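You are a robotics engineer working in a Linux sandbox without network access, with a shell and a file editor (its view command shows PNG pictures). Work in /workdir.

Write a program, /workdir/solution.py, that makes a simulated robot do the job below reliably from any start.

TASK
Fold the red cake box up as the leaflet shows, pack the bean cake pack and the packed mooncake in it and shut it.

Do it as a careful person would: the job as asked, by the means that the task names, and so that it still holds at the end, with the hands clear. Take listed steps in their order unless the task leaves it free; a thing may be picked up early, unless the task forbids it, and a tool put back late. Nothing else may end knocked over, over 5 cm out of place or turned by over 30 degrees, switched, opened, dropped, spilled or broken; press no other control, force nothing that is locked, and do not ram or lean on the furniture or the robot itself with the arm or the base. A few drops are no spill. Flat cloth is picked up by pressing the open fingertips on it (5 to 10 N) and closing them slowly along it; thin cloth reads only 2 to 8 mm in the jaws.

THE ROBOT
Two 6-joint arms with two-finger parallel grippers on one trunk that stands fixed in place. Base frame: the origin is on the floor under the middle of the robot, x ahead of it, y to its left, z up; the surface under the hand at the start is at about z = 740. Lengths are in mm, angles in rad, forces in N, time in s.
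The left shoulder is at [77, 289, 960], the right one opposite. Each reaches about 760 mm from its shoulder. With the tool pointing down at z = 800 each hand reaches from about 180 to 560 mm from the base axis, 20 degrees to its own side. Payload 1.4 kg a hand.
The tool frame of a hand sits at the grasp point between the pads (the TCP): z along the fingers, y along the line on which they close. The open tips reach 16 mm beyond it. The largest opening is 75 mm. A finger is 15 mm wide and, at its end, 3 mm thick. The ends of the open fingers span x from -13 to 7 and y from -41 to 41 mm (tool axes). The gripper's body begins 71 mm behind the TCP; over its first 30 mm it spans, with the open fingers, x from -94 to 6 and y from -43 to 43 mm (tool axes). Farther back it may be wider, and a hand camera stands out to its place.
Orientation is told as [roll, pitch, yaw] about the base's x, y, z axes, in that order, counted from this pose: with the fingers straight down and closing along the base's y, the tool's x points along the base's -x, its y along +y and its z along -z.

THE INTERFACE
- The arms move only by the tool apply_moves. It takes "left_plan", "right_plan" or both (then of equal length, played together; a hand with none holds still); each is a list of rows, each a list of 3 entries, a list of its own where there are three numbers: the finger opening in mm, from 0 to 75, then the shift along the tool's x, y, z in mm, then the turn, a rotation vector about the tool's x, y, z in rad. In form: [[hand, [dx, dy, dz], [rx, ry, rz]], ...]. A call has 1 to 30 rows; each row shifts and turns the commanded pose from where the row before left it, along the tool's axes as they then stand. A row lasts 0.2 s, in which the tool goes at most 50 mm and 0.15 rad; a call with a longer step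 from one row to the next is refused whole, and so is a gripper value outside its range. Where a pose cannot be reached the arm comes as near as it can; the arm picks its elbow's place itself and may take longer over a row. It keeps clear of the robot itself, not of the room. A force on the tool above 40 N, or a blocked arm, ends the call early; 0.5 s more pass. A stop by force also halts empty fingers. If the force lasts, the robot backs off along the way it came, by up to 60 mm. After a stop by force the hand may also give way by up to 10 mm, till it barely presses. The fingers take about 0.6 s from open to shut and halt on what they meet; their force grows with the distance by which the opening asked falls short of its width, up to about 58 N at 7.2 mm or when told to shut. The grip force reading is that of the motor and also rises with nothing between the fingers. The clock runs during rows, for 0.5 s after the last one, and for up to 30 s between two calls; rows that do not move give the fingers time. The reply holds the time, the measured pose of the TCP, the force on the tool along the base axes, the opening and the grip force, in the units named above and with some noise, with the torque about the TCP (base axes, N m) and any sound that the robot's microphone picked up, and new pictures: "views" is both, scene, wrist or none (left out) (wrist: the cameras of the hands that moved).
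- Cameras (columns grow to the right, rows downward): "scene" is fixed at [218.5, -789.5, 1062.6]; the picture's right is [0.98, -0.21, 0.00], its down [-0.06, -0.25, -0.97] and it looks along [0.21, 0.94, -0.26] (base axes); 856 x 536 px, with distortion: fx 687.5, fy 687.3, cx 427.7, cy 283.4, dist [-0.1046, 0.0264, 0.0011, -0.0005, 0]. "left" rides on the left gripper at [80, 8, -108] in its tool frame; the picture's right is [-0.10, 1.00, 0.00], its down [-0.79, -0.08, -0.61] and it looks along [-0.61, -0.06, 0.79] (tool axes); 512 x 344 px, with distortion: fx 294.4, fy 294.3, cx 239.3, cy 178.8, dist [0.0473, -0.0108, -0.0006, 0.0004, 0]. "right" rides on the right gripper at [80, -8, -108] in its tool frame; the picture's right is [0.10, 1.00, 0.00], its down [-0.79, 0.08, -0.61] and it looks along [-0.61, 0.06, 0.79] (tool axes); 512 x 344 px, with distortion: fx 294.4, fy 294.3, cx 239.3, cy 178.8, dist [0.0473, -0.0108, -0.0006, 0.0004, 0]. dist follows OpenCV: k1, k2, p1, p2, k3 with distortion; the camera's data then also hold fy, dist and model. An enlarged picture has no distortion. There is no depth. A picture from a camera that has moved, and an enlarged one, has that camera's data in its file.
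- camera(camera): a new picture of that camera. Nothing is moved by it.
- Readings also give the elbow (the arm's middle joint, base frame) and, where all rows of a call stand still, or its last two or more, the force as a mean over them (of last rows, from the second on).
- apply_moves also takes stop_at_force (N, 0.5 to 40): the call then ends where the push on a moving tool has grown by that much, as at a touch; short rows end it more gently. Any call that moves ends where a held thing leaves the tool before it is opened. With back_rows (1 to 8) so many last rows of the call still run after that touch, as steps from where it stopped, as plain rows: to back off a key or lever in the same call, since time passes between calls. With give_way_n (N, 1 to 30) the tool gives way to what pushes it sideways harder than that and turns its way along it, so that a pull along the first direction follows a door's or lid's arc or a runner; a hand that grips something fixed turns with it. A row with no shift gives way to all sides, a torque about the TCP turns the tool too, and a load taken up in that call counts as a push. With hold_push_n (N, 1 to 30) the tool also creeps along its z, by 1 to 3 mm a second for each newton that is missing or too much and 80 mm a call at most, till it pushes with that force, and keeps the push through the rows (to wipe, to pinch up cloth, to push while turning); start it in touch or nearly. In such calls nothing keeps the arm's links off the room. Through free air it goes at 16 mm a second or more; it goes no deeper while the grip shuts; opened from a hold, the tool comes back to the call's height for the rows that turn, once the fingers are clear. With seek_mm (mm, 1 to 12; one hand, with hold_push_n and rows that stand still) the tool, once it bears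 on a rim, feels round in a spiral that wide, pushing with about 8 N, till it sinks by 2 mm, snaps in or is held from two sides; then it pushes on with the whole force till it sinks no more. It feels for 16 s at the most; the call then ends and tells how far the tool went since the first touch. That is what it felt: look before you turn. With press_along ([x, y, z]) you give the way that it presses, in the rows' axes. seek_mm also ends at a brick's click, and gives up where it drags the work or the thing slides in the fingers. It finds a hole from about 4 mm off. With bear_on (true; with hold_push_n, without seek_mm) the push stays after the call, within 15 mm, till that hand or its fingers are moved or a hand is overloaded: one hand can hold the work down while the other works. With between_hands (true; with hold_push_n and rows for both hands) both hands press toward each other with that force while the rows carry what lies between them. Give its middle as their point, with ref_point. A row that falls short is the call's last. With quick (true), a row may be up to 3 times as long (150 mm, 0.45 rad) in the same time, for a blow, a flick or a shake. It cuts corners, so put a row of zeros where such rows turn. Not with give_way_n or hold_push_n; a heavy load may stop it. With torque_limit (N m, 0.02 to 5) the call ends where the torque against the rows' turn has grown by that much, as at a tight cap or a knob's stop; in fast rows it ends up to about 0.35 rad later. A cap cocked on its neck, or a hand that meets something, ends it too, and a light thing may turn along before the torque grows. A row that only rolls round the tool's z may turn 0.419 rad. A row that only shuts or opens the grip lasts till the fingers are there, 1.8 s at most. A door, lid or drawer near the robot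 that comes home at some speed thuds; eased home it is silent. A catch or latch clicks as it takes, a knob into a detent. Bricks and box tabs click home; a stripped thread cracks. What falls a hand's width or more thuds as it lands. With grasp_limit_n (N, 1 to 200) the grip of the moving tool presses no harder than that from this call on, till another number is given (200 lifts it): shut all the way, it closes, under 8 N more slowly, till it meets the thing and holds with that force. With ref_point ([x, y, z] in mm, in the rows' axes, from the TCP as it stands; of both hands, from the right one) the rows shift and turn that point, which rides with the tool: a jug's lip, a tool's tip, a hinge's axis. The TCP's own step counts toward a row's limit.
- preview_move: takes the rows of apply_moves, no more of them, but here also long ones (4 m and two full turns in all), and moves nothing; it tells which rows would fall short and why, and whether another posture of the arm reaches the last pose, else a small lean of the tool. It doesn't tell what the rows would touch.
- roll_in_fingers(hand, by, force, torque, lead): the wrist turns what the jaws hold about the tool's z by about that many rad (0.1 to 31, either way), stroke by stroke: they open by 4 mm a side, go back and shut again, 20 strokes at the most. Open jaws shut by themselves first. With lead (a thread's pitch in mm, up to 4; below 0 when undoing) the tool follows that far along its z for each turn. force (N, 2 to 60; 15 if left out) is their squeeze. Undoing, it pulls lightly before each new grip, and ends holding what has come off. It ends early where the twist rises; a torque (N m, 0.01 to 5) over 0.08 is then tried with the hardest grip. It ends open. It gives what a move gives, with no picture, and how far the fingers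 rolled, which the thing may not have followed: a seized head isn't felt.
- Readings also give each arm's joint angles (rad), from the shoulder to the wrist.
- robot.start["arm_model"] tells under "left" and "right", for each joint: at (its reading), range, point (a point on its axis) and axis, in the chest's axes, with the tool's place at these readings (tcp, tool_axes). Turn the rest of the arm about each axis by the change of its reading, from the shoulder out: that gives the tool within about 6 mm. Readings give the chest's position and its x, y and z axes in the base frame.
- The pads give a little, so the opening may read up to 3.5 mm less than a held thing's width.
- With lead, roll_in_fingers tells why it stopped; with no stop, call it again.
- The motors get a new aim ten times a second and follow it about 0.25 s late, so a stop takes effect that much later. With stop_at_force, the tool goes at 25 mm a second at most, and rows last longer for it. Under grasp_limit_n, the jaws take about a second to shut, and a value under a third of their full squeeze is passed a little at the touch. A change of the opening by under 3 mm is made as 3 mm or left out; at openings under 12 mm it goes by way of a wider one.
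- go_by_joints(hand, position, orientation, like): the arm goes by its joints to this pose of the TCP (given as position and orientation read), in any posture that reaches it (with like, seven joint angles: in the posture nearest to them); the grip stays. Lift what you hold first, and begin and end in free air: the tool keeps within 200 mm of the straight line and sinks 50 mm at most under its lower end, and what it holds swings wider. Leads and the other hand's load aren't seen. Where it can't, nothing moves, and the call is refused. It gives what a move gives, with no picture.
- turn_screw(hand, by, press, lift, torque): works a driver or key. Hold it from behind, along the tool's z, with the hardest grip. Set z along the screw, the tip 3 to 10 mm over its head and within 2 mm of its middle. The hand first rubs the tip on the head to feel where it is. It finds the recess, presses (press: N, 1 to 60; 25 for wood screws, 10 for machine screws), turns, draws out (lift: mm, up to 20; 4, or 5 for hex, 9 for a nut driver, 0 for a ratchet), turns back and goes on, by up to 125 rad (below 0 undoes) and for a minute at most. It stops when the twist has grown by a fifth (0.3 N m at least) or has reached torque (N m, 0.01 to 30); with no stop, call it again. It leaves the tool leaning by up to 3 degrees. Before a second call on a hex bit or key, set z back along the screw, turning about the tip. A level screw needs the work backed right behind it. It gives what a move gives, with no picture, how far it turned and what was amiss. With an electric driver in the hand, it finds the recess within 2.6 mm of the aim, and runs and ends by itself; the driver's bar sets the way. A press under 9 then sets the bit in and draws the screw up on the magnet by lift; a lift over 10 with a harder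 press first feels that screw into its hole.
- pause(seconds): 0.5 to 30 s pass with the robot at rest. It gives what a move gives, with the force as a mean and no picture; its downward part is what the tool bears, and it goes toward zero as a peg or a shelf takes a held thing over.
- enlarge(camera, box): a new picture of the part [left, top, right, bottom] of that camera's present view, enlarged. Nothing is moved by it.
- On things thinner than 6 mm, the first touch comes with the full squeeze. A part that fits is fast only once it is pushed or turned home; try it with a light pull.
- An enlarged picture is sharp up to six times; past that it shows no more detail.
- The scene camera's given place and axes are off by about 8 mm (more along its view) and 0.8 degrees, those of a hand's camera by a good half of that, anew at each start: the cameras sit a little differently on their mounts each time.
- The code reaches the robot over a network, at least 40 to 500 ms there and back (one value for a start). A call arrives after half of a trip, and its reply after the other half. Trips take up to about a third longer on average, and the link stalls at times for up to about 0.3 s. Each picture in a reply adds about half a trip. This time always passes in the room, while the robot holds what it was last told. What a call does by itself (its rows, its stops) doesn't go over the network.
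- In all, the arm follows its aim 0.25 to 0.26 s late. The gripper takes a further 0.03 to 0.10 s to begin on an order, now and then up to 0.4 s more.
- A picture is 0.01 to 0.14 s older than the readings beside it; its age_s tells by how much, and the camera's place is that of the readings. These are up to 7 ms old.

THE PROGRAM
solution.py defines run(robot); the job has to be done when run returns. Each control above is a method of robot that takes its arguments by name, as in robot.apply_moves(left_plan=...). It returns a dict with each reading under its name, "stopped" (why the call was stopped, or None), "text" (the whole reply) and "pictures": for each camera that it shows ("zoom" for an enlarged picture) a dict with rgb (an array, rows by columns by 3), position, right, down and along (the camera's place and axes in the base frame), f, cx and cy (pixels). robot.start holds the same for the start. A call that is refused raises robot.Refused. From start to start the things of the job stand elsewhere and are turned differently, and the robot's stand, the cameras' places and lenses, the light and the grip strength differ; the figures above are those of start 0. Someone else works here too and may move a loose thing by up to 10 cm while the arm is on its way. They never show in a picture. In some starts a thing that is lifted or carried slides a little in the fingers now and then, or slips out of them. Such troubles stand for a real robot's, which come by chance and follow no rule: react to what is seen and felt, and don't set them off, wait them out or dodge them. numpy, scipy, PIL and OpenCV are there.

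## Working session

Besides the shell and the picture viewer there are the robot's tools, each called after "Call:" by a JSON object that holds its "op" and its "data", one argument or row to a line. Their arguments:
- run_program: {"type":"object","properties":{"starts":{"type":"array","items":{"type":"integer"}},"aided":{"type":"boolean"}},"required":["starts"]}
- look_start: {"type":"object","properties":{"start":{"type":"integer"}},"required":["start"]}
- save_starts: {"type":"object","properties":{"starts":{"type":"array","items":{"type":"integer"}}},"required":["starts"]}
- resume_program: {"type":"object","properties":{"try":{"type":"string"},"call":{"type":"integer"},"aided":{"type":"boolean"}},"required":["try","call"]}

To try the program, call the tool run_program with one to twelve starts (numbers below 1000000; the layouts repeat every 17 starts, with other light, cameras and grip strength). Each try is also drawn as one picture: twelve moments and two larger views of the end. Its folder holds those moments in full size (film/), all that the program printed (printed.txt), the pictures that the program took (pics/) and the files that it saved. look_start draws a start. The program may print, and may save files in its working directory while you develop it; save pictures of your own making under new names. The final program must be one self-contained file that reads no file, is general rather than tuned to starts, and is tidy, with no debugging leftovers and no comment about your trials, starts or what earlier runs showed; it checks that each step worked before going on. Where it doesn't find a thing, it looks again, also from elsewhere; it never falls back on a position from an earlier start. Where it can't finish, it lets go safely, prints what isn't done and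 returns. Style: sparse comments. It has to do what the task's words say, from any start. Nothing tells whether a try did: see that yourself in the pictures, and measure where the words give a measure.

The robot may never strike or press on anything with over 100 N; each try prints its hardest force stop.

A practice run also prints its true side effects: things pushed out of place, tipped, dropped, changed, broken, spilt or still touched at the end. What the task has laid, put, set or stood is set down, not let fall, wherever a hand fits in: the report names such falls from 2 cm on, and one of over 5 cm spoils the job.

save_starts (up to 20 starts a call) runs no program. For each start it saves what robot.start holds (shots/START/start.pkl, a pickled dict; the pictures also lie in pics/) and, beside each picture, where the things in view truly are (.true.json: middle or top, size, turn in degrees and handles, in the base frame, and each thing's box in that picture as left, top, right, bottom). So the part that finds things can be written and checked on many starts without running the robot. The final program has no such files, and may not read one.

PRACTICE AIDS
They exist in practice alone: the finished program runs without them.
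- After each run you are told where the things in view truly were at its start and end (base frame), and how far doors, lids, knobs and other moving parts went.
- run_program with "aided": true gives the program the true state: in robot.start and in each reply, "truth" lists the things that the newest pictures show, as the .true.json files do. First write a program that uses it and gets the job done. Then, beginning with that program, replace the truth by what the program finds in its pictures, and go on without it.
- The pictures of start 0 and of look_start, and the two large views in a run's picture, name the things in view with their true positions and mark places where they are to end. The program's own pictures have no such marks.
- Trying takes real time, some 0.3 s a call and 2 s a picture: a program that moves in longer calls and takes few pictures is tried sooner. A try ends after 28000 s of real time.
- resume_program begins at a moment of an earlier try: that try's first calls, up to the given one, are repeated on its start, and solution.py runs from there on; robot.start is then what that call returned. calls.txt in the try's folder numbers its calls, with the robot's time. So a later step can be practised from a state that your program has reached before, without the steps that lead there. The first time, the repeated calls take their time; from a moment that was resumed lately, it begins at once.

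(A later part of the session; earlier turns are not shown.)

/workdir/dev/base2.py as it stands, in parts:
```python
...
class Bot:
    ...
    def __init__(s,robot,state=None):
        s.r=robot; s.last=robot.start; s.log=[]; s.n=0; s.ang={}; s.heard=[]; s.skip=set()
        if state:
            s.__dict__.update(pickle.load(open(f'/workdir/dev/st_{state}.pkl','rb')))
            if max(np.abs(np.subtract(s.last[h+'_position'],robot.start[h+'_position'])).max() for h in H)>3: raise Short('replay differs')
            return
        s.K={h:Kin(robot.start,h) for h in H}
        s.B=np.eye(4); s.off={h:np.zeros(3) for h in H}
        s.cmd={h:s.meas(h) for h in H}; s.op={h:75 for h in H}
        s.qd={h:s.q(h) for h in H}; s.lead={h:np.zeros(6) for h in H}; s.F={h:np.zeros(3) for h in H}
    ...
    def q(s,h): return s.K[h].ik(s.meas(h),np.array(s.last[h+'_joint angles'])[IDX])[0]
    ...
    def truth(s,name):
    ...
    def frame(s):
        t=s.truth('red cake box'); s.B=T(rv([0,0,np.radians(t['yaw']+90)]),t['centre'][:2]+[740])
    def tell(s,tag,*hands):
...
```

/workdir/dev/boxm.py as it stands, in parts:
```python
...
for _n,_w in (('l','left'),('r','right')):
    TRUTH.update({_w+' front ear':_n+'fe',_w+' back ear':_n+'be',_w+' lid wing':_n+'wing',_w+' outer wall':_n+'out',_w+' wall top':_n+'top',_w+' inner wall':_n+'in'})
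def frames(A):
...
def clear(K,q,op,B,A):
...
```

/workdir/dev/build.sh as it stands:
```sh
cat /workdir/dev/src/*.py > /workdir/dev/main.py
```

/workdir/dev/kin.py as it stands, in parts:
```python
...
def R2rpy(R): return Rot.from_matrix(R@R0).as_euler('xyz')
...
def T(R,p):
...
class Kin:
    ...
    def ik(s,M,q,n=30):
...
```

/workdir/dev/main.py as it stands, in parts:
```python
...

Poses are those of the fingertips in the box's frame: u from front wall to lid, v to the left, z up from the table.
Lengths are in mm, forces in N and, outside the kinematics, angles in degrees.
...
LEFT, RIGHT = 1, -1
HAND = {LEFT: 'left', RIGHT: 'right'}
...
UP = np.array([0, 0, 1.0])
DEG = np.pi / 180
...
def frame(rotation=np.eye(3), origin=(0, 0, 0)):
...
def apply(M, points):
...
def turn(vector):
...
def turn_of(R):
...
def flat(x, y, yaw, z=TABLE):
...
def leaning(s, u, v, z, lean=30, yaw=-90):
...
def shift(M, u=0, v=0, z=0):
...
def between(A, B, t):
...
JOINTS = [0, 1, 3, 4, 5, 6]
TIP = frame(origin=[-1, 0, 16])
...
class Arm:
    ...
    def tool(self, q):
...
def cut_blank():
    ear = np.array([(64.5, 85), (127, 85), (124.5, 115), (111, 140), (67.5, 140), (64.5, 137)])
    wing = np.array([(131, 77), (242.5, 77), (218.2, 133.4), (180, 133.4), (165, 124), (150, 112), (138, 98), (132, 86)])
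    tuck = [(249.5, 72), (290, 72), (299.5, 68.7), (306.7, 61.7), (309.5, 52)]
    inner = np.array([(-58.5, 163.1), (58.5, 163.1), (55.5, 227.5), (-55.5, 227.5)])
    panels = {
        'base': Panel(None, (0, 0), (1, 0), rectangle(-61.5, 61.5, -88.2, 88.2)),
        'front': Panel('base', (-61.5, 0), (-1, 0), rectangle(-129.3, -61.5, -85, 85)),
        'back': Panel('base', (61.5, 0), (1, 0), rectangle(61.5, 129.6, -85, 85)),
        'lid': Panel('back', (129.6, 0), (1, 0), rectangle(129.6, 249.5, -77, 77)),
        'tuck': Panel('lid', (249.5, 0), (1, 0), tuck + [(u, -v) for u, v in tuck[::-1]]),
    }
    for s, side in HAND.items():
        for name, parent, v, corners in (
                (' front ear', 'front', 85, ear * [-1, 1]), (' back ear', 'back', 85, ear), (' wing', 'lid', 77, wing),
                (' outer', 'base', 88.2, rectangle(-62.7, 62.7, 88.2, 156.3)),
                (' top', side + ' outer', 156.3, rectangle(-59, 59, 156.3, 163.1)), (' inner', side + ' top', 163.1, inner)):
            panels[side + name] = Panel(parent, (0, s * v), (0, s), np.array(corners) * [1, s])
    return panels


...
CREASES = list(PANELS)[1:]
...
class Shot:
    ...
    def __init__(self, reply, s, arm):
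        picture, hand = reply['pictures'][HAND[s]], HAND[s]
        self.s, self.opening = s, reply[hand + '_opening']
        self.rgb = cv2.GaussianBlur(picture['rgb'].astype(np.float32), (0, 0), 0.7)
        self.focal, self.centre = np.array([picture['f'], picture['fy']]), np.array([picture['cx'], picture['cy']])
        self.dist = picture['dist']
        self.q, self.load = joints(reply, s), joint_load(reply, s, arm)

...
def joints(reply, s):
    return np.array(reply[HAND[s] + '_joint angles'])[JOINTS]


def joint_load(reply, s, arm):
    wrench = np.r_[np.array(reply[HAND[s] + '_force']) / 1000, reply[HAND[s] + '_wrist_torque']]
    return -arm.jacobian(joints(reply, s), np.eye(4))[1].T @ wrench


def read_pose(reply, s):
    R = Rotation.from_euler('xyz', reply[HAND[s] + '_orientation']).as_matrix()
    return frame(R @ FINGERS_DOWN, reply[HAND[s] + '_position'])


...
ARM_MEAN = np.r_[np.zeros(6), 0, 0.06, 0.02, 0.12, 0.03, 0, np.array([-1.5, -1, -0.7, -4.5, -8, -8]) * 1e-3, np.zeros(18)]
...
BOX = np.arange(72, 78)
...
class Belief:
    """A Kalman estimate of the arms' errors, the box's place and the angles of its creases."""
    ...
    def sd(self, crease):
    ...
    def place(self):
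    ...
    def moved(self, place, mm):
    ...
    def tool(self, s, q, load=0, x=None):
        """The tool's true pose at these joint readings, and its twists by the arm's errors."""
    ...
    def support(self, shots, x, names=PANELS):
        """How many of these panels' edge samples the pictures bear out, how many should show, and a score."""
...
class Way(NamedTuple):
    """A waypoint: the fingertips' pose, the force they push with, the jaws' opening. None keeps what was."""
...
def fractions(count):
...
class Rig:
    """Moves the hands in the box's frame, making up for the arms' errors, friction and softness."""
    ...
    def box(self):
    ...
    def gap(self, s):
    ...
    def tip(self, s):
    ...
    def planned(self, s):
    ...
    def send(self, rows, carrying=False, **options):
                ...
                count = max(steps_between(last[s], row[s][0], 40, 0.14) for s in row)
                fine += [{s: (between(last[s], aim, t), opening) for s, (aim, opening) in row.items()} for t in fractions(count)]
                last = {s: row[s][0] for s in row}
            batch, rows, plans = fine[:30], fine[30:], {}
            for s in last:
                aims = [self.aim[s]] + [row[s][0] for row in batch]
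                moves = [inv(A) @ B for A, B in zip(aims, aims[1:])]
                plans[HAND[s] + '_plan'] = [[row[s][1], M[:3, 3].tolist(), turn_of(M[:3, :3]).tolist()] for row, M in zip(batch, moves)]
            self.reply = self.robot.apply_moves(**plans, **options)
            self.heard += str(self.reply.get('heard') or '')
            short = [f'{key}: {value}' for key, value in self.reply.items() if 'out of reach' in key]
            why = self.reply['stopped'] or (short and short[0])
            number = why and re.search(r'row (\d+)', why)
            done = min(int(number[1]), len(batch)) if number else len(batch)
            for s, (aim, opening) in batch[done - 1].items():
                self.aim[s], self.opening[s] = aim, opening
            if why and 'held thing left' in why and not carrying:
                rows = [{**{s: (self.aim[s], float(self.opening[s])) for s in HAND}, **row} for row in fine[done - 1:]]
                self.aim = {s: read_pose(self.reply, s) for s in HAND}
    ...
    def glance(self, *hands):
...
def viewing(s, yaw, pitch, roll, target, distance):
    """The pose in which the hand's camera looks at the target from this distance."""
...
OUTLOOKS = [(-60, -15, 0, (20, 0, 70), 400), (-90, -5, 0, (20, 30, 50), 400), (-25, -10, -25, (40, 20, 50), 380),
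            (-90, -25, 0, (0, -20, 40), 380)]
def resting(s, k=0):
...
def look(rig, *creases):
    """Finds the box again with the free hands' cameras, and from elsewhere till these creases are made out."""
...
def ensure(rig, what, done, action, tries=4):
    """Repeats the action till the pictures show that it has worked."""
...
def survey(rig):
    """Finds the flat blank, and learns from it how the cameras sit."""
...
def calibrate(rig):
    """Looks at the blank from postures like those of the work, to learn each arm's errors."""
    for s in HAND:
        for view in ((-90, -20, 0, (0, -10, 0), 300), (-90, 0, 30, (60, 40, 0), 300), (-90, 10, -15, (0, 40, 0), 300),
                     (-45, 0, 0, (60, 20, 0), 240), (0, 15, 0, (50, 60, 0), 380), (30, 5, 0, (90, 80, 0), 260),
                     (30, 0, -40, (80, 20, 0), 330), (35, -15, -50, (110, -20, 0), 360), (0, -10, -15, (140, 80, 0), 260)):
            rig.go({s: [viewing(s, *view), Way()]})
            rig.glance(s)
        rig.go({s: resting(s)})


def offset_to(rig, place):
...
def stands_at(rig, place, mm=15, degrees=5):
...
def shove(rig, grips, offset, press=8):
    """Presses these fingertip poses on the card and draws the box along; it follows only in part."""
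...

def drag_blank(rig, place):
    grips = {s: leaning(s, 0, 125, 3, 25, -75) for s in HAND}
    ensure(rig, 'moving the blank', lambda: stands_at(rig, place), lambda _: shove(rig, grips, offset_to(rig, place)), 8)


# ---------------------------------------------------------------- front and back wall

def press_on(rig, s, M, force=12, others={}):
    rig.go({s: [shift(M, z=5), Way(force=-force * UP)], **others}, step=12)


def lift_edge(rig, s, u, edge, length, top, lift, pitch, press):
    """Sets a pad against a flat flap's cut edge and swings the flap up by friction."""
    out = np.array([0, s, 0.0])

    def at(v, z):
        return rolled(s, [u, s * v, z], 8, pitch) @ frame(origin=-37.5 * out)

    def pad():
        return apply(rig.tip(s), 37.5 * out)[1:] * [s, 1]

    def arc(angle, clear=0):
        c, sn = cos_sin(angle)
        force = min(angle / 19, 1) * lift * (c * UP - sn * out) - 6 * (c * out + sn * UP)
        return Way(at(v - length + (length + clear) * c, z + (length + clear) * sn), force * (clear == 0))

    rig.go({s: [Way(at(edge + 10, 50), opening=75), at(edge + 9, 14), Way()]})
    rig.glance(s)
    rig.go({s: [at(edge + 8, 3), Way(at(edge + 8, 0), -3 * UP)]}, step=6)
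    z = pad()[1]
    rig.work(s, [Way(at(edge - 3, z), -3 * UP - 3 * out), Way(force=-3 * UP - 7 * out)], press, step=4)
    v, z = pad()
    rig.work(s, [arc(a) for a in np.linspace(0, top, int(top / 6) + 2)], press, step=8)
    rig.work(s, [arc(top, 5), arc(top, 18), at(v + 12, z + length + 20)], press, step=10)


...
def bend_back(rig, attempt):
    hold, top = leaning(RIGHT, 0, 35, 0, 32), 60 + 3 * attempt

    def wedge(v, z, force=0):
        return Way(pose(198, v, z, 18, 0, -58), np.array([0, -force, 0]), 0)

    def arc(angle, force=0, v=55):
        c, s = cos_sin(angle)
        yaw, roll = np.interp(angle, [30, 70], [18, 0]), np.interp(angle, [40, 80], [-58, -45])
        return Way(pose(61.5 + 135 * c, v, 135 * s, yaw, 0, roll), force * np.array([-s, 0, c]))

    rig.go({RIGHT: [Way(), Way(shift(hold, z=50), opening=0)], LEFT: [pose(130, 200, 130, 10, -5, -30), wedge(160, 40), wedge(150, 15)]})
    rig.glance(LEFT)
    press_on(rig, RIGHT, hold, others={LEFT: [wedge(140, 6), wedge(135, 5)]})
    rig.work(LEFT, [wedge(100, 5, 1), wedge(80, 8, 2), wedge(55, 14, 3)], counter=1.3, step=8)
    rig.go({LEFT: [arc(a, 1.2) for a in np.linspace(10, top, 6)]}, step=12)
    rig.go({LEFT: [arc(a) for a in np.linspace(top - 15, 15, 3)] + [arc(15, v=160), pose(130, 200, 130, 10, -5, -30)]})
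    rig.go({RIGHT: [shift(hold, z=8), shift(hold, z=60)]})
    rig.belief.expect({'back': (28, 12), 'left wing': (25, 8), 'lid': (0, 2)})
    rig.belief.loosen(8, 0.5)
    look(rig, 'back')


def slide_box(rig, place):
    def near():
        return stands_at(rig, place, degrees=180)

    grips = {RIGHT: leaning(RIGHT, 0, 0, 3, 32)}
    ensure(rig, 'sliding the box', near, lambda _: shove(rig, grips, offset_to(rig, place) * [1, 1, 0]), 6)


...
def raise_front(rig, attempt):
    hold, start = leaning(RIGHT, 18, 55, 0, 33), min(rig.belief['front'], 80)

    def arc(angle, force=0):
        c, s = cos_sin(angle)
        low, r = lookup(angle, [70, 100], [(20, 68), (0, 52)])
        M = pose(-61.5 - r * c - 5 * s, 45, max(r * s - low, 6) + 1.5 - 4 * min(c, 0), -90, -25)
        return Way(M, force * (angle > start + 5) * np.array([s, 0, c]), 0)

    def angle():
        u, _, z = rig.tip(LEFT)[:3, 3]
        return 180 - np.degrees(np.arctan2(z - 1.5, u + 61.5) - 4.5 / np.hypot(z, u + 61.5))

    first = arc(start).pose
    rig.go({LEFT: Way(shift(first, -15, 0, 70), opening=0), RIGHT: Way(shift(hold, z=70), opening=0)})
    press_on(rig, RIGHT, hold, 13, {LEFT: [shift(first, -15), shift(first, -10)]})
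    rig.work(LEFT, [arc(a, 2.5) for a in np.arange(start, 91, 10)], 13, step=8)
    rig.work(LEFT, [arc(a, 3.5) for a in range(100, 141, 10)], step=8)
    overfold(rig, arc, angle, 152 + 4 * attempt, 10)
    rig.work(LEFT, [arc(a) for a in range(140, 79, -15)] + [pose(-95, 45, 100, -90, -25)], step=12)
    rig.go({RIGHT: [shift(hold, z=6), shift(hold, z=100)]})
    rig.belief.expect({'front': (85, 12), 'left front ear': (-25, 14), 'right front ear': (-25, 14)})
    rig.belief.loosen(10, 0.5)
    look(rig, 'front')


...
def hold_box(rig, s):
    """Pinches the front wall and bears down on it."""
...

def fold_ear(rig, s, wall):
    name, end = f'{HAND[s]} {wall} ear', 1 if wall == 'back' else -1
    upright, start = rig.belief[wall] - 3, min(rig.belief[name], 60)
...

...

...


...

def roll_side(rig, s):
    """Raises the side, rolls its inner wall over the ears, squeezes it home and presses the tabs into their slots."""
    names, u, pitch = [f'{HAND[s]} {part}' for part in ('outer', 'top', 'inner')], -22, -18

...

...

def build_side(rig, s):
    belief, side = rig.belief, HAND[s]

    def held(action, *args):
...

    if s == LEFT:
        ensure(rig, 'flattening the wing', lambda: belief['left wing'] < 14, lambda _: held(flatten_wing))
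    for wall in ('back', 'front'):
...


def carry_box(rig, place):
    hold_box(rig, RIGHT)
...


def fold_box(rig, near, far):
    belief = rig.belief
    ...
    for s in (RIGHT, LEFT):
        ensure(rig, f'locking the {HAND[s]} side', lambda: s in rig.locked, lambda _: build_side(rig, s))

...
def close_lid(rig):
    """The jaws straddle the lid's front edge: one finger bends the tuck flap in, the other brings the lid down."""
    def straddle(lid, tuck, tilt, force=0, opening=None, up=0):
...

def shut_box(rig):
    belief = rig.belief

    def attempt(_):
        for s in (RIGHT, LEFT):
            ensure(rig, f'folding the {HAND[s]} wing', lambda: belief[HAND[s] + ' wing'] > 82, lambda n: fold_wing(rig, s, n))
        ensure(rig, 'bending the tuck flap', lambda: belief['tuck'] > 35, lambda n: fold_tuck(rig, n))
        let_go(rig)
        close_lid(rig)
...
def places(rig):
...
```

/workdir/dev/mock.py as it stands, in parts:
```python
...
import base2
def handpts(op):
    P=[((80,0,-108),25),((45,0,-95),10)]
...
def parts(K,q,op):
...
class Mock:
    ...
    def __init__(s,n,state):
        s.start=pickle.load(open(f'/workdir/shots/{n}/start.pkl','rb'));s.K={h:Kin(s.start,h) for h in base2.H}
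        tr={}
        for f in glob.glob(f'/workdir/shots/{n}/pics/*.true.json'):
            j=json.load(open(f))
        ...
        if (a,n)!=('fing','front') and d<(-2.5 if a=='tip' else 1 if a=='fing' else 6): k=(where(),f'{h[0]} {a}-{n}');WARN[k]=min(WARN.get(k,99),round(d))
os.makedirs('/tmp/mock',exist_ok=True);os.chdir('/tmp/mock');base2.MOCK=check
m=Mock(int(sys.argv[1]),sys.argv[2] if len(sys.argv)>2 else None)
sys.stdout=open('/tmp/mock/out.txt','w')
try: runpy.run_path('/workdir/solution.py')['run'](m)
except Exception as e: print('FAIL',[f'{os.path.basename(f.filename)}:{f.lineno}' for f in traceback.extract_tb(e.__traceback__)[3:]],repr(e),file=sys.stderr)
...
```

```bash
cd /workdir; cat > dev/wrap.py <<'EOF'
"""dev wrapper: counts calls, logs estimate vs truth, saves shots and checkpoints"""
import sys,os,pickle,glob,traceback,time,copy
import main
from main import *
np.set_printoptions(precision=1,suppress=True,linewidth=200)
TR={'front wall':'front','back wall':'back','lid':'lid','tuck flap':'tuck'}
for w in('left','right'): TR.update({w+' front ear':w+' front ear',w+' back ear':w+' back ear',w+' lid wing':w+' wing',w+' outer wall':w+' outer',w+' wall top':w+' top',w+' inner wall':w+' inner'})
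def short(n): return n if ' ' not in n else n[0]+(''.join(x[0] for x in n.split()[1:]) if 'ear' in n else n.split()[1][:3])
class G: n=0;truth={};log=None;k=0;rig=None;t=0;mock=False
def where(n=3): return '>'.join([f.name for f in traceback.extract_stack() if f.filename.endswith('main.py') and f.name not in('<lambda>','ensure','held','go','work','send','fold_box','run','build_side','attempt','shut_box')][-n:])
def log(*a):
    print(G.n,*a,file=G.log,flush=True)
class Proxy:
    def __init__(s,r): s.r=r;s.start=r.start;s.Refused=r.Refused
    def __getattr__(s,k):
        def f(**kw):
            r=getattr(s.r,k)(**kw);G.n+=1;G.t=r.get('time',G.t)
            if k=='apply_moves':
                G.truth={}
                if r.get('heard') or r['stopped'] or any('out of reach' in x for x in r): log('   !!',where(),r.get('heard'),r['stopped'],[f'{a} {b}' for a,b in r.items() if 'out of reach' in a])
            G.truth.update({t['name']:t for t in r.get('truth',[])});return r
        return f
def true_angles(T): return {TR[n[13:]]:t['now'] for n,t in T.items() if 'now' in t and n[13:] in TR}
def report(b,T):
    t=T.get('red cake box');A=true_angles(T);o=f'{b.place}'
    if t:
        o+=f" d{b.place-[*t['centre'][:2],(t['yaw']+270)%360-180]}"+(f" tilt{t['tilt']}" if t['tilt'] else '')
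    for n in CREASES:
        e=b[n];a=A.get(n)
        if abs(e)>2.5 or (a and abs(a)>2.5): o+=f' {short(n)}:{e:.0f}'+(f'~{b.sd(n):.0f}' if b.sd(n)>2 else '')+('?' if a is None else f'({a:.0f})' if abs(a-e)>2.5 else '')
    return o
_see=Belief.see
def see(b,shots,*a,**k):
    pre=b.x.copy(),b.P.astype(np.float64).copy(),dict(b.last_q);t=time.time();ok=_see(b,shots,*a,**k);G.k+=1
    S=[]
    for s in shots: c=copy.copy(s);c.rgb=cv2.imencode('.png',s.rgb.round().clip(0,255).astype(np.uint8))[1];S.append(c)
    pickle.dump(dict(pre=pre,post=b.x,shots=S,a=a,k=k,truth=G.truth,where=where(),ok=ok,n=G.n),open(f'see_{G.n:04d}_{G.k:03d}.pkl','wb'))
    h,d,_=b.support(shots,b.x)
    log(where(),''.join(HAND[s.s][0] for s in shots),'' if ok else 'NO',k or '',f'{h:.0f}/{d}',report(b,G.truth),f'{time.time()-t:.0f}s');return ok
_look=main.look
def look_(rig,*c,**k):
    r=_look(rig,*c,**k);checkpoint(rig);return r
def checkpoint(rig):
    if G.mock: return
    d={k:v for k,v in rig.__dict__.items() if k!='robot'};d['reply']={k:v for k,v in rig.reply.items() if k not in('pictures',)}
    pickle.dump(d,open(f'ck_{G.n:04d}.pkl','wb'))
_go=Rig.go
def go(rig,ways,*a,**k):
    try: _go(rig,ways,*a,**k)
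    finally:
        if not G.mock: print(G.n,where(),*[f'{HAND[s][0]}{rig.tip(s)[:3,3].round()} w{rig.planned(s)[:3,3].round()} F{-rig.box[:3,:3].T@rig.reply[HAND[s]+"_force"]} o{rig.gap(s)}' for s in ways],file=G.moves,flush=True)
def load(robot,ck):
    run,n=ck;f=glob.glob(f'/workdir/runs/{run:03d}*/ck_{n:04d}.pkl')[0]
    rig=Rig.__new__(Rig);rig.__dict__.update(pickle.load(open(f,'rb')));rig.robot=robot;G.n=n
    d=max(np.abs(np.subtract(rig.reply[h+'_position'],robot.start[h+'_position'])).max() for h in HAND.values() if h+'_position' in robot.start) if 'left_position' in robot.start and not G.mock else 0
    if d>3: print('replay differs',d)
    return rig
def run(robot,plan,ck=None):
    G.log=open('log.txt','w');G.moves=open('moves.txt','w');G.n=G.k=0;t=time.time()
    if not G.mock: Belief.see=see
    main.look=look_;Rig.go=go;robot=Proxy(robot)
    rig=G.rig=load(robot,ck) if ck else Rig(robot)
    if not G.mock: pickle.dump(rig.belief,open('belief0.pkl','wb'))
    try: plan(rig)
    except Trouble as e: print('TROUBLE',e,[f.name for f in traceback.extract_tb(e.__traceback__)][2:])
    print('calls',G.n,'t',G.t,'real',round(time.time()-t))
EOF
cat > dev/mock2.py <<'EOF'
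"""python3 dev/mock2.py START... : kinematic dry run of solution.py (new code)"""
import sys,os,pickle,json,glob,runpy,traceback; sys.path.insert(0,'/workdir/dev')
os.system('sh /workdir/dev/build.sh')
import kin,boxm,wrap,main
from main import *
src=open('/workdir/dev/mock.py').read();ns={'np':np};exec(src[src.index('def handpts'):src.index('WARN={}')],ns);handpts,parts=ns['handpts'],ns['parts']
OLD={n:wrap.short(n).replace('win','wing').replace('inn','in') for n in CREASES}
def where():
    F=[f for f in traceback.extract_stack() if f.filename.endswith('main.py') and f.name not in('<lambda>','ensure','held','go','work','send','advance','grip','press_on')]
    return ' '.join(f'{f.name}:{f.lineno}' for f in F[-2 if F[-1].name in('look','lift_edge','shove','let_go') else -1:])
def warn(k,v,big=False):
    k=(where(),k);WARN[k]=(max if big else min)(WARN.get(k,v),v)
class Mock:
    class Refused(Exception): pass
    def __init__(s,n):
        s.start=pickle.load(open(f'/workdir/shots/{n}/start.pkl','rb'));s.K={h:kin.Kin(s.start,HAND[h]) for h in HAND};s.tr={};s.t=0
        for f in glob.glob(f'/workdir/shots/{n}/pics/*.true.json'): s.tr.update({t['name']:t for t in json.load(open(f))['things']})
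    def apply_moves(s,left_plan=None,right_plan=None,**kw):
        rig=wrap.G.rig;L=dict(s.start,stopped=None,heard='click' if 'roll_side' in where() else None);s.t+=.5+.2*len(left_plan or right_plan);L['time']=s.t
        cmd=dict(rig.aim);q={h:rig.state[h][0] for h in HAND};op=dict(rig.opening)
        for i in range(len(left_plan or right_plan)):
            for h,p in ((1,left_plan),(-1,right_plan)):
                if p: cmd[h]=cmd[h]@frame(turn(p[i][2]),p[i][1]);op[h]=p[i][0];assert 0<=op[h]<=75
                P,r=handpts(op[h]);P=apply(cmd[h],P);d=(np.hypot(np.maximum(P[:,0]-166,0),np.maximum(P[:,2]-835,0))-r).min()
                if d<3 and p: warn(HAND[h][0]+' body',round(d))
                q[h]=s.K[h].ik(cmd[h],q[h],12 if i==0 else 4)[0]
            a,b=[parts(s.K[h],q[h],op[h]) for h in HAND]
            d,m,n=min((np.linalg.norm(a[m][0][:,None]-b[n][0],axis=2).min()-a[m][1]-b[n][1],m,n) for m in a for n in b)
            if d<int(os.environ.get('D',30)): warn(m+'-'+n,round(d))
        for h,n in HAND.items():
            qq=rig.state[h][0];M=rig.belief.arms[h].tool(qq);j=np.zeros(7);j[JOINTS]=qq
            L.update({n+'_position':M[:3,3],n+'_orientation':kin.R2rpy(M[:3,:3]),n+'_joint angles':j,n+'_opening':max(op[h],getattr(rig,'mock_gap',2) if h==-1 else 2),n+'_force':np.zeros(3),n+'_wrist_torque':np.zeros(3)})
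        return L
_adv=Rig.advance
def advance(rig,s,state,goal,force):
    r=_adv(rig,s,state,goal,force);M=rig.belief.arms[s].tool(r[0])@TIP;d=np.linalg.norm(turn_of(M[:3,:3].T@goal[:3,:3]))/DEG;e=np.linalg.norm(M[:3,3]-goal[:3,3])
    if d>int(os.environ.get('L',6)): warn(HAND[s][0]+' lean',round(d),1)
    if e>3: warn(HAND[s][0]+' miss',round(e),1)
    if os.environ.get('C') and not force.any():
        for (a,n),d in boxm.clear(m.K[s],r[0],rig.opening[s],rig.box,{OLD[c]:rig.belief[c] for c in CREASES}).items():
            if d<(0 if a in('tip','fing') else 6) and (n!='table' or a not in('tip','fing')): warn(f'{HAND[s][0]} {a}-{n}',round(d))
    return r
Rig.advance=advance;Rig.shoot=lambda r,hands=HAND:[];Belief.see_fingertips=lambda b,s:None;wrap.G.mock=True;main.ARM_MEAN[:]=0
def see(b,shots,search=None):
    b.P[78:,78:]=np.eye(len(CREASES));return True
Belief.see=see
def find(b,shots): t=m.tr['red cake box'];b.x[BOX[[0,1,5]]]=*t['centre'][:2],t['yaw']+90;return True
Belief.find_blank=find
_ex=Belief.expect
def expect(b,C):
    _ex(b,{n:({70:85,75:90,85:90}.get(v,v) if type(v)==int else v,sd) for n,(v,sd) in C.items()})
Belief.expect=expect
if os.path.exists('/workdir/dev/mock_items.py'): exec(open('/workdir/dev/mock_items.py').read())
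os.makedirs('/tmp/mock',exist_ok=True);os.chdir('/tmp/mock')
for n in sys.argv[1:]:
    WARN={};m=Mock(int(n));print('== start',n,m.tr['red cake box']['centre'])
    try: runpy.run_path('/workdir/solution.py')['run'](m)
    except Exception as e: print('FAIL',[f'{f.name}:{f.lineno}' for f in traceback.extract_tb(e.__traceback__)[3:]],repr(e))
    W={}
    for (w,k),v in WARN.items(): W.setdefault(w,[]).append(f'{k} {v}')
    for w,L in W.items(): print('!!',w,'|',', '.join(L))
EOF
cat > solution.py <<'EOF'
import sys; sys.path.insert(0,'/workdir/dev')
import wrap
from main import *
def plan(rig):
    survey(rig)
    near,far,last=places(rig)
    fold_box(rig,near,far)
    carry_box(rig,last)
    shut_box(rig)
def run(robot): wrap.run(robot,plan)
EOF
time C=1 python3 dev/mock2.py 1
```

```text
== start 1 [379.0, 122.0, 741.0]
calls 187 t 529.5000000000002 real 47
!! survey:815 | l lean 8, r lean 8
!! drag_blank:860 shove:853 | l tip-lout -1, r tip-rout -1, r tip-rfe -1
!! calibrate:830 | l lean 14, r lean 10, r body -11
!! bend_wing:898 | r tip-lid -1
!! bend_wing:899 lift_edge:890 | fing-body 23
!! bend_back:919 | r tip-base -1
!! slide_box:934 shove:853 | r tip-base -1, r tip-back -1
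!! bend_front:947 | r tip-front -1, l fing-lwing -1, l fing-lbe -1, l fing-lid -1, l body-lbe 2, l body-lwing 5
!! bend_front:948 | l tip-lid -1, l fing-lid -1, l fing-lwing -1, l tip-lwing -1
!! bend_front:950 | r tip-front -1, l fing-lwing -1, l tip-lid -1, l tip-lwing -1, l fing-lid -1, l fing-lbe -1, l body-lbe 2, l body-lwing 5
!! raise_front:981 | r tip-base -1
!! raise_front:982 | l tip-front -1, l fing-front -1
!! raise_front:986 | r tip-base -1, body-body 26
!! raise_back:1008 | l fing-lwing -1, l fing-lid -1, l body-lwing -1
!! fold_ear:1062 | r fing-rin -1, r tip-rfe -1, r fing-rfe 0, l fing-lin -1, l lean 9, l tip-lfe -1, l fing-lfe 0
!! roll_side:1125 | r tip-rin -1, r fing-rin 0, body-j5 21, j5-j5 27, l tip-lin -1, l fing-lin 0
!! roll_side:1129 | r tip-rfe -1, r fing-rfe -1, l tip-lfe -1, l fing-lfe -1
!! roll_side:1131 | r tip-rfe -1, r fing-rfe -1, l tip-lfe -1, l fing-lfe -1
!! roll_side:1132 | r tip-rfe -1, r fing-rfe -1, l tip-lfe -1, l fing-lfe -1
!! hold_box:1036 let_go:1025 | l tip-front -1, l fing-front -1, r tip-front -1, r fing-front -1
!! flatten_wing:1093 | l tip-lwing -1
!! fold_ear:1065 | l j5-lwing -3
!! carry_box:1171 | r tip-front -1, r fing-front -1, r fing-rfe -1, r fing-rout -1, r fing-rtop -1, r fing-rin -1
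!! fold_tuck:1222 let_go:1025 | r tip-front -1, r fing-front -1
!! fold_tuck:1232 | l lean 9
real	0m47.998s
user	0m48.028s
sys	0m0.068s
```

```bash
cd /workdir; cat > /tmp/t6.py <<'EOF'
import sys;sys.path.insert(0,'/workdir/dev')
from main import *
np.set_printoptions(precision=0,suppress=True)
for view in ((-90, -20, 0, (0, -10, 0), 300), (-90, 0, 30, (60, 40, 0), 300), (-90, 10, -15, (0, 40, 0), 300),
                     (-45, 0, 0, (60, 20, 0), 240), (0, 15, 0, (50, 60, 0), 380), (30, 5, 0, (90, 80, 0), 260),
                     (30, 0, -40, (80, 20, 0), 330), (35, -15, -50, (110, -20, 0), 360), (0, -10, -15, (140, 80, 0), 260))+tuple(OUTLOOKS):
    M=viewing(1,*view);print(view,M[:3,3],apply(M,[81,8,-124]),apply(M,[-44,0,-182]))
EOF
python3 /tmp/t6.py; python3 - <<'EOF'
import json,glob
for n in (0,8,13):
    for t in json.load(open(f'/workdir/shots/{n}/pics/000_scene.true.json'))['things']:
        if 'box' not in t['name']: print(n,{k:v for k,v in t.items() if k!='box'})
EOF
```

```text
(-90, -20, 0, (0, -10, 0), 300) [ 10. 124.  71.] [ 18. 243. 160.] [ 10. 145. 257.]
(-90, 0, 30, (60, 40, 0), 300) [ 12. 142. 103.] [-43. 223. 214.] [-79.  98. 260.]
(-90, 10, -15, (0, 40, 0), 300) [ 39. 122. 123.] [ 79. 181. 253.] [ 86.  48. 288.]
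(-45, 0, 0, (60, 20, 0), 240) [18. 71. 66.] [-33. 134. 190.] [ 49.  40. 248.]
(0, 15, 0, (50, 60, 0), 380) [-50.  75. 209.] [-96.  83. 350.] [ 40.  75. 374.]
(30, 5, 0, (90, 80, 0), 260) [25. 51. 88.] [-39.  23. 218.] [ 77.  81. 265.]
(30, 0, -40, (80, 20, 0), 330) [-73.  44.  97.] [-186.   78.  187.] [-93. 167. 237.]
(35, -15, -50, (110, -20, 0), 360) [-95.  -3.  54.] [-232.   23.  104.] [-165.  118.  178.]
(0, -10, -15, (140, 80, 0), 260) [ 50. 108.  62.] [-50. 148. 164.] [ 63. 156. 243.]
(-60, -15, 0, (20, 0, 70), 400) [-70. 187. 213.] [-118.  287.  312.] [-72. 191. 400.]
(-90, -5, 0, (20, 30, 50), 400) [ 36. 209. 227.] [ 44. 301. 344.] [ 36. 181. 412.]
(-25, -10, -25, (40, 20, 50), 380) [-82. 174. 175.] [-146.  269.  268.] [-36. 237. 345.]
(-90, -25, 0, (0, -20, 40), 380) [ 15. 191. 136.] [ 23. 317. 214.] [ 15. 228. 320.]
0 {'name': 'bean cake pack', 'centre': [359.0, -225.0, 750.0], 'size': [75.0, 48.0, 20.0], 'yaw': 109.0, 'tilt': 0, 'foot_top_z': [740.0, 760.0]}
0 {'name': 'packed mooncake', 'centre': [267.0, -178.0, 751.0], 'size': [55.0, 55.0, 22.0], 'yaw': 124.0, 'tilt': 0, 'foot_top_z': [740.0, 762.0]}
8 {'name': 'bean cake pack', 'centre': [267.0, -43.0, 750.0], 'size': [75.0, 48.0, 20.0], 'yaw': -3.0, 'tilt': 0, 'foot_top_z': [740.0, 760.0]}
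8 {'name': 'packed mooncake', 'centre': [356.0, 37.0, 751.0], 'size': [55.0, 55.0, 22.0], 'yaw': 10.0, 'tilt': 0, 'foot_top_z': [740.0, 762.0]}
13 {'name': 'bean cake pack', 'centre': [468.0, -48.0, 750.0], 'size': [75.0, 48.0, 20.0], 'yaw': -32.0, 'tilt': 0, 'foot_top_z': [740.0, 760.0]}
13 {'name': 'packed mooncake', 'centre': [363.0, -38.0, 751.0], 'size': [55.0, 55.0, 22.0], 'yaw': -28.0, 'tilt': 0, 'foot_top_z': [740.0, 762.0]}
13 {'name': 'yellow t-shirt', 'centre': [577.0, -406.0, 766.0], 'corners': [[515.0, -485.0, 771.0], [676.0, -497.0, 747.0], [611.0, -297.0, 748.0], [466.0, -371.0, 745.0]], 'top_z': 813.0, 'own_corners': [[595.0, -414.0, 741.0], [561.0, -356.0, 741.0], [539.0, -319.0, 745.0], [643.0, -479.0, 741.0]], 'lies_open': 0.24, 'neck': [576.0, -291.0, 741.0]}
```

```bash
cd /workdir; sed -i 's/(35, -15, -50, (110, -20, 0), 360)/(35, -15, -50, (160, 0, 20), 330)/' dev/src/d_fold.py; (python3 dev/mock2.py 13 11 > /tmp/m1.txt 2>&1 &) ; sleep 1; python3 dev/mock2.py 8 3 > /tmp/m2.txt 2>&1; sleep 2; cat /tmp/m1.txt /tmp/m2.txt | cut -c1-200
```

```text
== start 13 [431.0, 265.0, 741.0]
calls 191 t 541.5000000000001 real 9
!! survey:815 | r lean 8, l lean 8
!! calibrate:830 | r lean 16
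!! bend_wing:899 lift_edge:888 | fing-body 28
!! bend_wing:899 lift_edge:890 | fing-body 17
!! raise_front:986 | body-body 27
!! raise_back:1012 | l lean 11
!! roll_side:1125 | body-j5 24
!! fold_ear:1062 | l lean 9
!! fold_tuck:1229 | l lean 9
!! fold_tuck:1232 | l lean 8
== start 11 [298.0, -2.0, 741.0]
calls 186 t 526.4000000000001 real 8
!! survey:815 | r lean 8, l lean 8
!! calibrate:830 | l body -1, r body -1
!! bend_wing:899 lift_edge:890 | fing-body 24
!! raise_front:981 | l body -7
!! raise_front:986 | body-body 26
!! fold_ear:1062 | r body -7, l body -6
!! roll_side:1125 | j5-j5 16
!! roll_side:1130 | r body -7, l body -15
!! roll_side:1131 | r body -5, l body -11
!! fold_tuck:1232 | l lean 10
== start 8 [222.0, 234.0, 741.0]
calls 190 t 539.4000000000002 real 9
!! survey:815 | l lean 8, r lean 8
!! drag_blank:860 shove:852 | l body -22
!! drag_blank:860 shove:853 | l body -25, r body -25
!! calibrate:830 | l body -8, l lean 18, r body -8
!! bend_wing:899 lift_edge:890 | body-j5 28
!! bend_back:919 | r body -2
!! bend_back:920 | r body -1
!! bend_back:926 look:767 | r body 0
!! raise_front:981 | l body -7
!! raise_front:986 | body-body 26
!! fold_ear:1062 | r body -7, l lean 15, l body -7
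!! roll_side:1125 | body-j5 14
!! roll_side:1130 | r body -5, l body -18
!! roll_side:1131 | r body -2, l body -14
!! fold_tuck:1232 | l lean 10
== start 3 [412.0, 86.0, 741.0]
calls 187 t 529.1000000000003 real 9
!! survey:815 | r lean 8, l lean 8
!! calibrate:830 | r lean 9
!! bend_wing:899 lift_edge:890 | fing-body 20
!! raise_front:986 | body-body 21
!! roll_side:1125 | j5-j5 25
!! fold_tuck:1229 | l lean 7
!! fold_tuck:1232 | l lean 8
```

```bash
cd /workdir; python3 - <<'EOF'
p='/workdir/dev/src/d_fold.py';s=open(p).read()
s=s.replace('''            rig.go({s: [viewing(s, *view), Way()]})
            rig.glance(s)
        rig.go({s: resting(s)})''','''            rig.go({s: [shift(viewing(s, *view), max(330 - rig.belief.place[0], 0)), Way()]})
            rig.glance(s)
        rig.go({s: resting(s)})''')
s=s.replace('''def drag_blank(rig, place):
    grips = {s: leaning(s, 0, 125, 3, 25, -75) for s in HAND}
    ensure(rig, 'moving the blank', lambda: stands_at(rig, place), lambda _: shove(rig, grips, offset_to(rig, place)), 8)
''','''def clear_of_trunk(rig):
    return np.clip(270 - rig.belief.place[0], 0, 40)


def drag_blank(rig, place):
    def attempt(_):
        grips = {s: leaning(s, clear_of_trunk(rig), 125, 3, 25, -80 - s * rig.belief.place[2]) for s in HAND}
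        shove(rig, grips, offset_to(rig, place))

    ensure(rig, 'moving the blank', lambda: stands_at(rig, place), attempt, 8)
''')
s=s.replace("hold, top = leaning(RIGHT, 0, 35, 0, 32), 60 + 3 * attempt","hold, top = leaning(RIGHT, clear_of_trunk(rig), 35, 0, 32), 60 + 3 * attempt")
s=s.replace('''    def near():
        return stands_at(rig, place, degrees=180)

    grips = {RIGHT: leaning(RIGHT, 0, 0, 3, 32)}
    ensure(rig, 'sliding the box', near, lambda _: shove(rig, grips, offset_to(rig, place) * [1, 1, 0]), 6)
''','''    def attempt(_):
        shove(rig, {RIGHT: leaning(RIGHT, clear_of_trunk(rig), 0, 3, 32)}, offset_to(rig, place) * [1, 1, 0])

    ensure(rig, 'sliding the box', lambda: stands_at(rig, place, 12, 180), attempt, 6)
''')
s=s.replace("shift(first, -15, 0, 70)","shift(first, -12, 0, 70)").replace("[shift(first, -15), shift(first, -10)]","[shift(first, -12), shift(first, -10)]")
a=s.index('def carry_box');b=s.index('def fold_box')
s=s[:a]+s[b:]
s=s.replace('''def fold_ear(''','''def carry_box(rig, s, place):
    def attempt(_):
        hold_box(rig, s)
        G, M = flat(*offset_to(rig, place), 0), shift(rig.planned(s), z=1)
        rig.go({s: [M] + [between(np.eye(4), G, t) @ M for t in fractions(3)] + [Way(force=-8 * UP)],
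                -s: [Way()] + [between(np.eye(4), G, t) @ rig.planned(-s) for t in fractions(3)]}, step=15)
        rig.belief.moved(place, 8)
        look(rig)

    ensure(rig, 'moving the box', lambda: stands_at(rig, place, 18, 7), attempt)


def fold_ear(''')
s=s.replace('''def build_side(rig, s):
    belief, side = rig.belief, HAND[s]
''','''def build_side(rig, s, place):
    belief, side = rig.belief, HAND[s]
''').replace('''    if s == LEFT:
        ensure(rig, 'flatt''','''    carry_box(rig, -s, place)
    if s == LEFT:
        ensure(rig, 'flatt''').replace("def fold_box(rig, near, far):","def fold_box(rig, near, far, middle):").replace("build_side(rig, s))","build_side(rig, s, middle))")
open(p,'w').write(s)
EOF
cat > dev/src/g_run.py <<'EOF'
def places(rig):
    """Where the box stands for each stage: within reach, on the table, and short of the leaflet."""
    x, y, _ = rig.belief.place
    y, built = np.clip(y, 100, 135), np.clip(x - 30, 380, 405)
    return (min(max(x, min(x + 20, 260)), max(320, x - 70)), y, 0), (max(362, x + 10), y, 0), (built, 115, 0), (built, 60, 0)
EOF
cat > solution.py <<'EOF'
import sys; sys.path.insert(0,'/workdir/dev')
import wrap
from main import *
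def plan(rig):
    survey(rig)
    near,far,middle,last=rig.places=places(rig)
    fold_box(rig,near,far,middle)
    carry_box(rig,RIGHT,last)
    shut_box(rig)
def run(robot): wrap.run(robot,plan)
EOF
python3 dev/mock2.py 8 11 13 2>&1 | cut -c1-200
```

```text
== start 8 [222.0, 234.0, 741.0]
calls 194 t 555.0000000000002 real 11
!! survey:815 | l lean 8, r lean 8
!! calibrate:830 | l body 1, r lean 12, r body 1
!! bend_wing:906 lift_edge:897 | body-j5 27
!! raise_front:992 | body-body 26
!! roll_side:1143 | body-j5 17, j5-j5 29
!! fold_ear:1080 | l lean 8
!! fold_tuck:1239 | l lean 6
!! fold_tuck:1242 | l lean 8
== start 11 [298.0, -2.0, 741.0]
calls 191 t 541.3000000000002 real 10
!! survey:815 | r lean 8, l lean 8
!! calibrate:830 | l body 1, r lean 8, r body 2
!! bend_wing:906 lift_edge:897 | fing-body 24
!! raise_front:992 | body-body 26
!! roll_side:1143 | body-j5 19
!! fold_ear:1080 | l lean 7
!! fold_tuck:1239 | l lean 6
!! fold_tuck:1242 | l lean 8
== start 13 [431.0, 265.0, 741.0]
calls 192 t 543.8000000000001 real 10
!! survey:815 | r lean 8, l lean 8
!! calibrate:830 | r lean 16
!! bend_wing:906 lift_edge:895 | fing-body 30
!! bend_wing:906 lift_edge:897 | fing-body 20
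!! raise_front:992 | body-body 25
!! raise_back:1018 | l lean 12
!! roll_side:1143 | body-j5 18
!! fold_ear:1080 | l lean 6
!! fold_tuck:1239 | l lean 9
!! fold_tuck:1242 | l lean 7
```

Call:
{"op": "run_program", "data": {
  "starts": [1],
  "aided": true
}}

```text
start 1: the program ran to its end; ended at 63 s after 35 calls; force stops 0; side effects: none; picture: runs/081_start1/film.png
truly, at the start (base frame, mm): red cake box middle [379.0, 122.0, 741.0], turned -80.0 degrees; bean cake pack middle [292.0, -196.0, 750.0], turned 46.0 degrees; red cake box inside top [383.0, 123.0, 743.0], turned -80.0 degrees; packed mooncake middle [425.0, -250.0, 751.0], turned -151.0 degrees; red cake box left outer wall middle [359.0, 243.0, 741.0], turned to 0.0 degrees (shut 90.0, open 0.0); red cake box front wall middle [286.0, 106.0, 741.0], turned to 0.0 degrees (shut 90.0, open 0.0); red cake box left front ear middle [268.0, 217.0, 741.0], turned to -0.0 degrees (shut 90.0, open 0.0); red cake box left wall top middle [353.0, 280.0, 741.0], turned to 0.0 degrees (shut 90.0, open 0.0); red cake box back wall middle [474.0, 138.0, 741.0], turned to -0.0 degrees (shut 90.0, open 0.0); red cake box left back ear middle [453.0, 249.0, 741.0], turned to 0.0 degrees (shut 90.0, open 0.0); red cake box left inner wall middle [347.0, 316.0, 741.0], turned to 0.0 degrees (shut 90.0, open 0.0); red cake box right outer wall middle [400.0, 1.0, 741.0], turned to 0.0 degrees (shut 90.0, open 0.0); red cake box right front ear middle [305.0, -5.0, 741.0], turned to -0.0 degrees (shut 90.0, open 0.0); red cake box right back ear middle [491.0, 27.0, 741.0], turned to 0.0 degrees (shut 90.0, open 0.0); red cake box right wall top middle [406.0, -36.0, 741.0], turned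 to 0.0 degrees (shut 90.0, open 0.0); red cake box left lid wing middle [550.0, 255.0, 741.0], turned to 0.0 degrees (shut 90.0, open 0.0)
truly, at the end (base frame, mm): red cake box middle [332.0, 122.0, 742.0], turned -90.0 degrees; bean cake pack middle [292.0, -196.0, 750.0], turned 46.0 degrees; red cake box inside top [336.0, 122.0, 743.0], turned -90.0 degrees; packed mooncake middle [425.0, -250.0, 751.0], turned -151.0 degrees; red cake box front wall middle [236.0, 122.0, 742.0], turned to 0.0 degrees (shut 90.0, open 0.0); red cake box left front ear middle [237.0, 234.0, 742.0], turned to 0.0 degrees (shut 90.0, open 0.0); red cake box left outer wall middle [331.0, 244.0, 741.0], turned to 0.0 degrees (shut 90.0, open 0.0); red cake box left wall top middle [331.0, 282.0, 742.0], turned to 0.3 degrees (shut 90.0, open 0.0); red cake box back wall middle [427.0, 122.0, 742.0], turned to -0.0 degrees (shut 90.0, open 0.0); red cake box right front ear middle [238.0, 9.0, 742.0], turned to 0.0 degrees (shut 90.0, open 0.0); red cake box left back ear middle [425.0, 235.0, 742.0], turned to 0.0 degrees (shut 90.0, open 0.0); red cake box right outer wall middle [332.0, -1.0, 742.0], turned to -0.0 degrees (shut 90.0, open 0.0); red cake box left inner wall middle [331.0, 319.0, 742.0], turned to -0.0 degrees (shut 90.0, open 0.0); red cake box right wall top middle [332.0, -38.0, 742.0], turned to 0.2 degrees (shut 90.0, open 0.0); red cake box right back ear middle [426.0, 10.0, 742.0], turned to 0.0 degrees (shut 90.0, open 0.0); red cake box right inner wall middle [332.0, -75.0, 742.0], turned to 0.0 degrees (shut 90.0, open 0.0)
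truly, parts that move: red cake box left outer wall turns from 90 (shut) to 0 (open) degrees: 0 at the start, 0 to 0 on the way, 0 at the end; red cake box front wall turns from 90 (shut) to 0 (open) degrees: 0 at the start, 0 to 0 on the way, 0 at the end; red cake box left front ear turns from 90 (shut) to 0 (open) degrees: -0 at the start, -0 to -0 on the way, 0 at the end; red cake box left wall top turns from 90 (shut) to 0 (open) degrees: 0 at the start, 0 to 0.3 on the way, 0.3 at the end; red cake box back wall turns from 90 (shut) to 0 (open) degrees: -0 at the start, -0 to -0 on the way, -0 at the end; red cake box left back ear turns from 90 (shut) to 0 (open) degrees: 0 at the start, 0 to 0 on the way, 0 at the end; red cake box left inner wall turns from 90 (shut) to 0 (open) degrees: 0 at the start, 0 to 0 on the way, -0 at the end; red cake box right outer wall turns from 90 (shut) to 0 (open) degrees: 0 at the start, 0 to 0 on the way, -0 at the end
TROUBLE left hand out of reach, approached as far as the arm can: row 4 (row 4: the arm would meet the robot's body; short by 16.0 mm and 0.07 rad) ['fold_box', 'calibrate', 'go', 'go', 'send']
calls 35 t 63.2 real 64
```

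```bash
cd /workdir/runs/081_start1; cat log.txt | cut -c1-220; tail -3 moves.txt; tail -3 calls.txt | cut -c1-200
```

```text
9 survey>find_blank lrlrlr  {'search': (100, 60)} 1232/1291 [369.8 115.8   9.4] d[-9.2 -6.2 -0.6] 3s
15 drag_blank>shove>look lr   579/593 [335.4 111.5  -0.3] d[-1.6 -8.5 -0.3] 0s
20 drag_blank>shove>look lr   576/589 [330.5 113.3  -0.2] d[-1.5 -8.7 -0.2] 0s
22 calibrate>glance l   155/166 [331.9 113.7  -0.3] d[-0.1 -8.3 -0.3] 0s
24 calibrate>glance l   213/222 [333.1 114.3  -0.4] d[ 1.1 -7.7 -0.4] 0s
26 calibrate>glance l   124/142 [334.1 114.7  -0.4] d[ 2.1 -7.3 -0.4] 0s
28 calibrate>glance l   120/128 [334.1 114.6  -0.4] d[ 2.1 -7.4 -0.4] 0s
30 calibrate>glance l   253/267 [334.  114.7  -0.5] d[ 2.  -7.3 -0.5] 0s
32 calibrate>glance l   127/144 [334.  114.4  -0.5] d[ 2.  -7.6 -0.5] 0s
34 calibrate>glance l   208/238 [333.7 114.2  -0.5] d[ 1.7 -7.8 -0.5] 0s
35    !! calibrate None None ["left hand out of reach, approached as far as the arm can row 4 (row 4: the arm would meet the robot's body; short by 16.0 mm and 0.07 rad)"]
31 calibrate l[25. 51. 88.] w[25. 52. 88.] F[ 0.6 -0.5 -1.2] o75.1
33 calibrate l[-72.  43.  97.] w[-72.  44.  97.] F[-0.4  0.9 -0.6] o75.1
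35 calibrate l[-30.  19.  72.] w[-31.  19.  71.] F[-0.4 -1.2 -1.4] o75.1
33 61.4 s apply_moves
34 61.6 s camera
35 63.2 s apply_moves
```

```bash
cd /workdir; sed -i 's/(35, -15, -50, (160, 0, 20), 330)/(35, -12, -45, (170, 0, 45), 330)/' dev/src/d_fold.py; sed -i "s/if d<3 and p: warn/if d<15 and p: warn/" dev/mock2.py; python3 dev/mock2.py 8 1 2>&1 | grep " body \|==" | cut -c1-200
```

```text
== start 8 [222.0, 234.0, 741.0]
!! raise_front:987 | l body 11
!! fold_ear:1080 | r body 10, l lean 8, l body 12
== start 1 [379.0, 122.0, 741.0]
!! attempt:865 shove:853 | r body 6
!! fold_ear:1080 | r body 14, l lean 8
```

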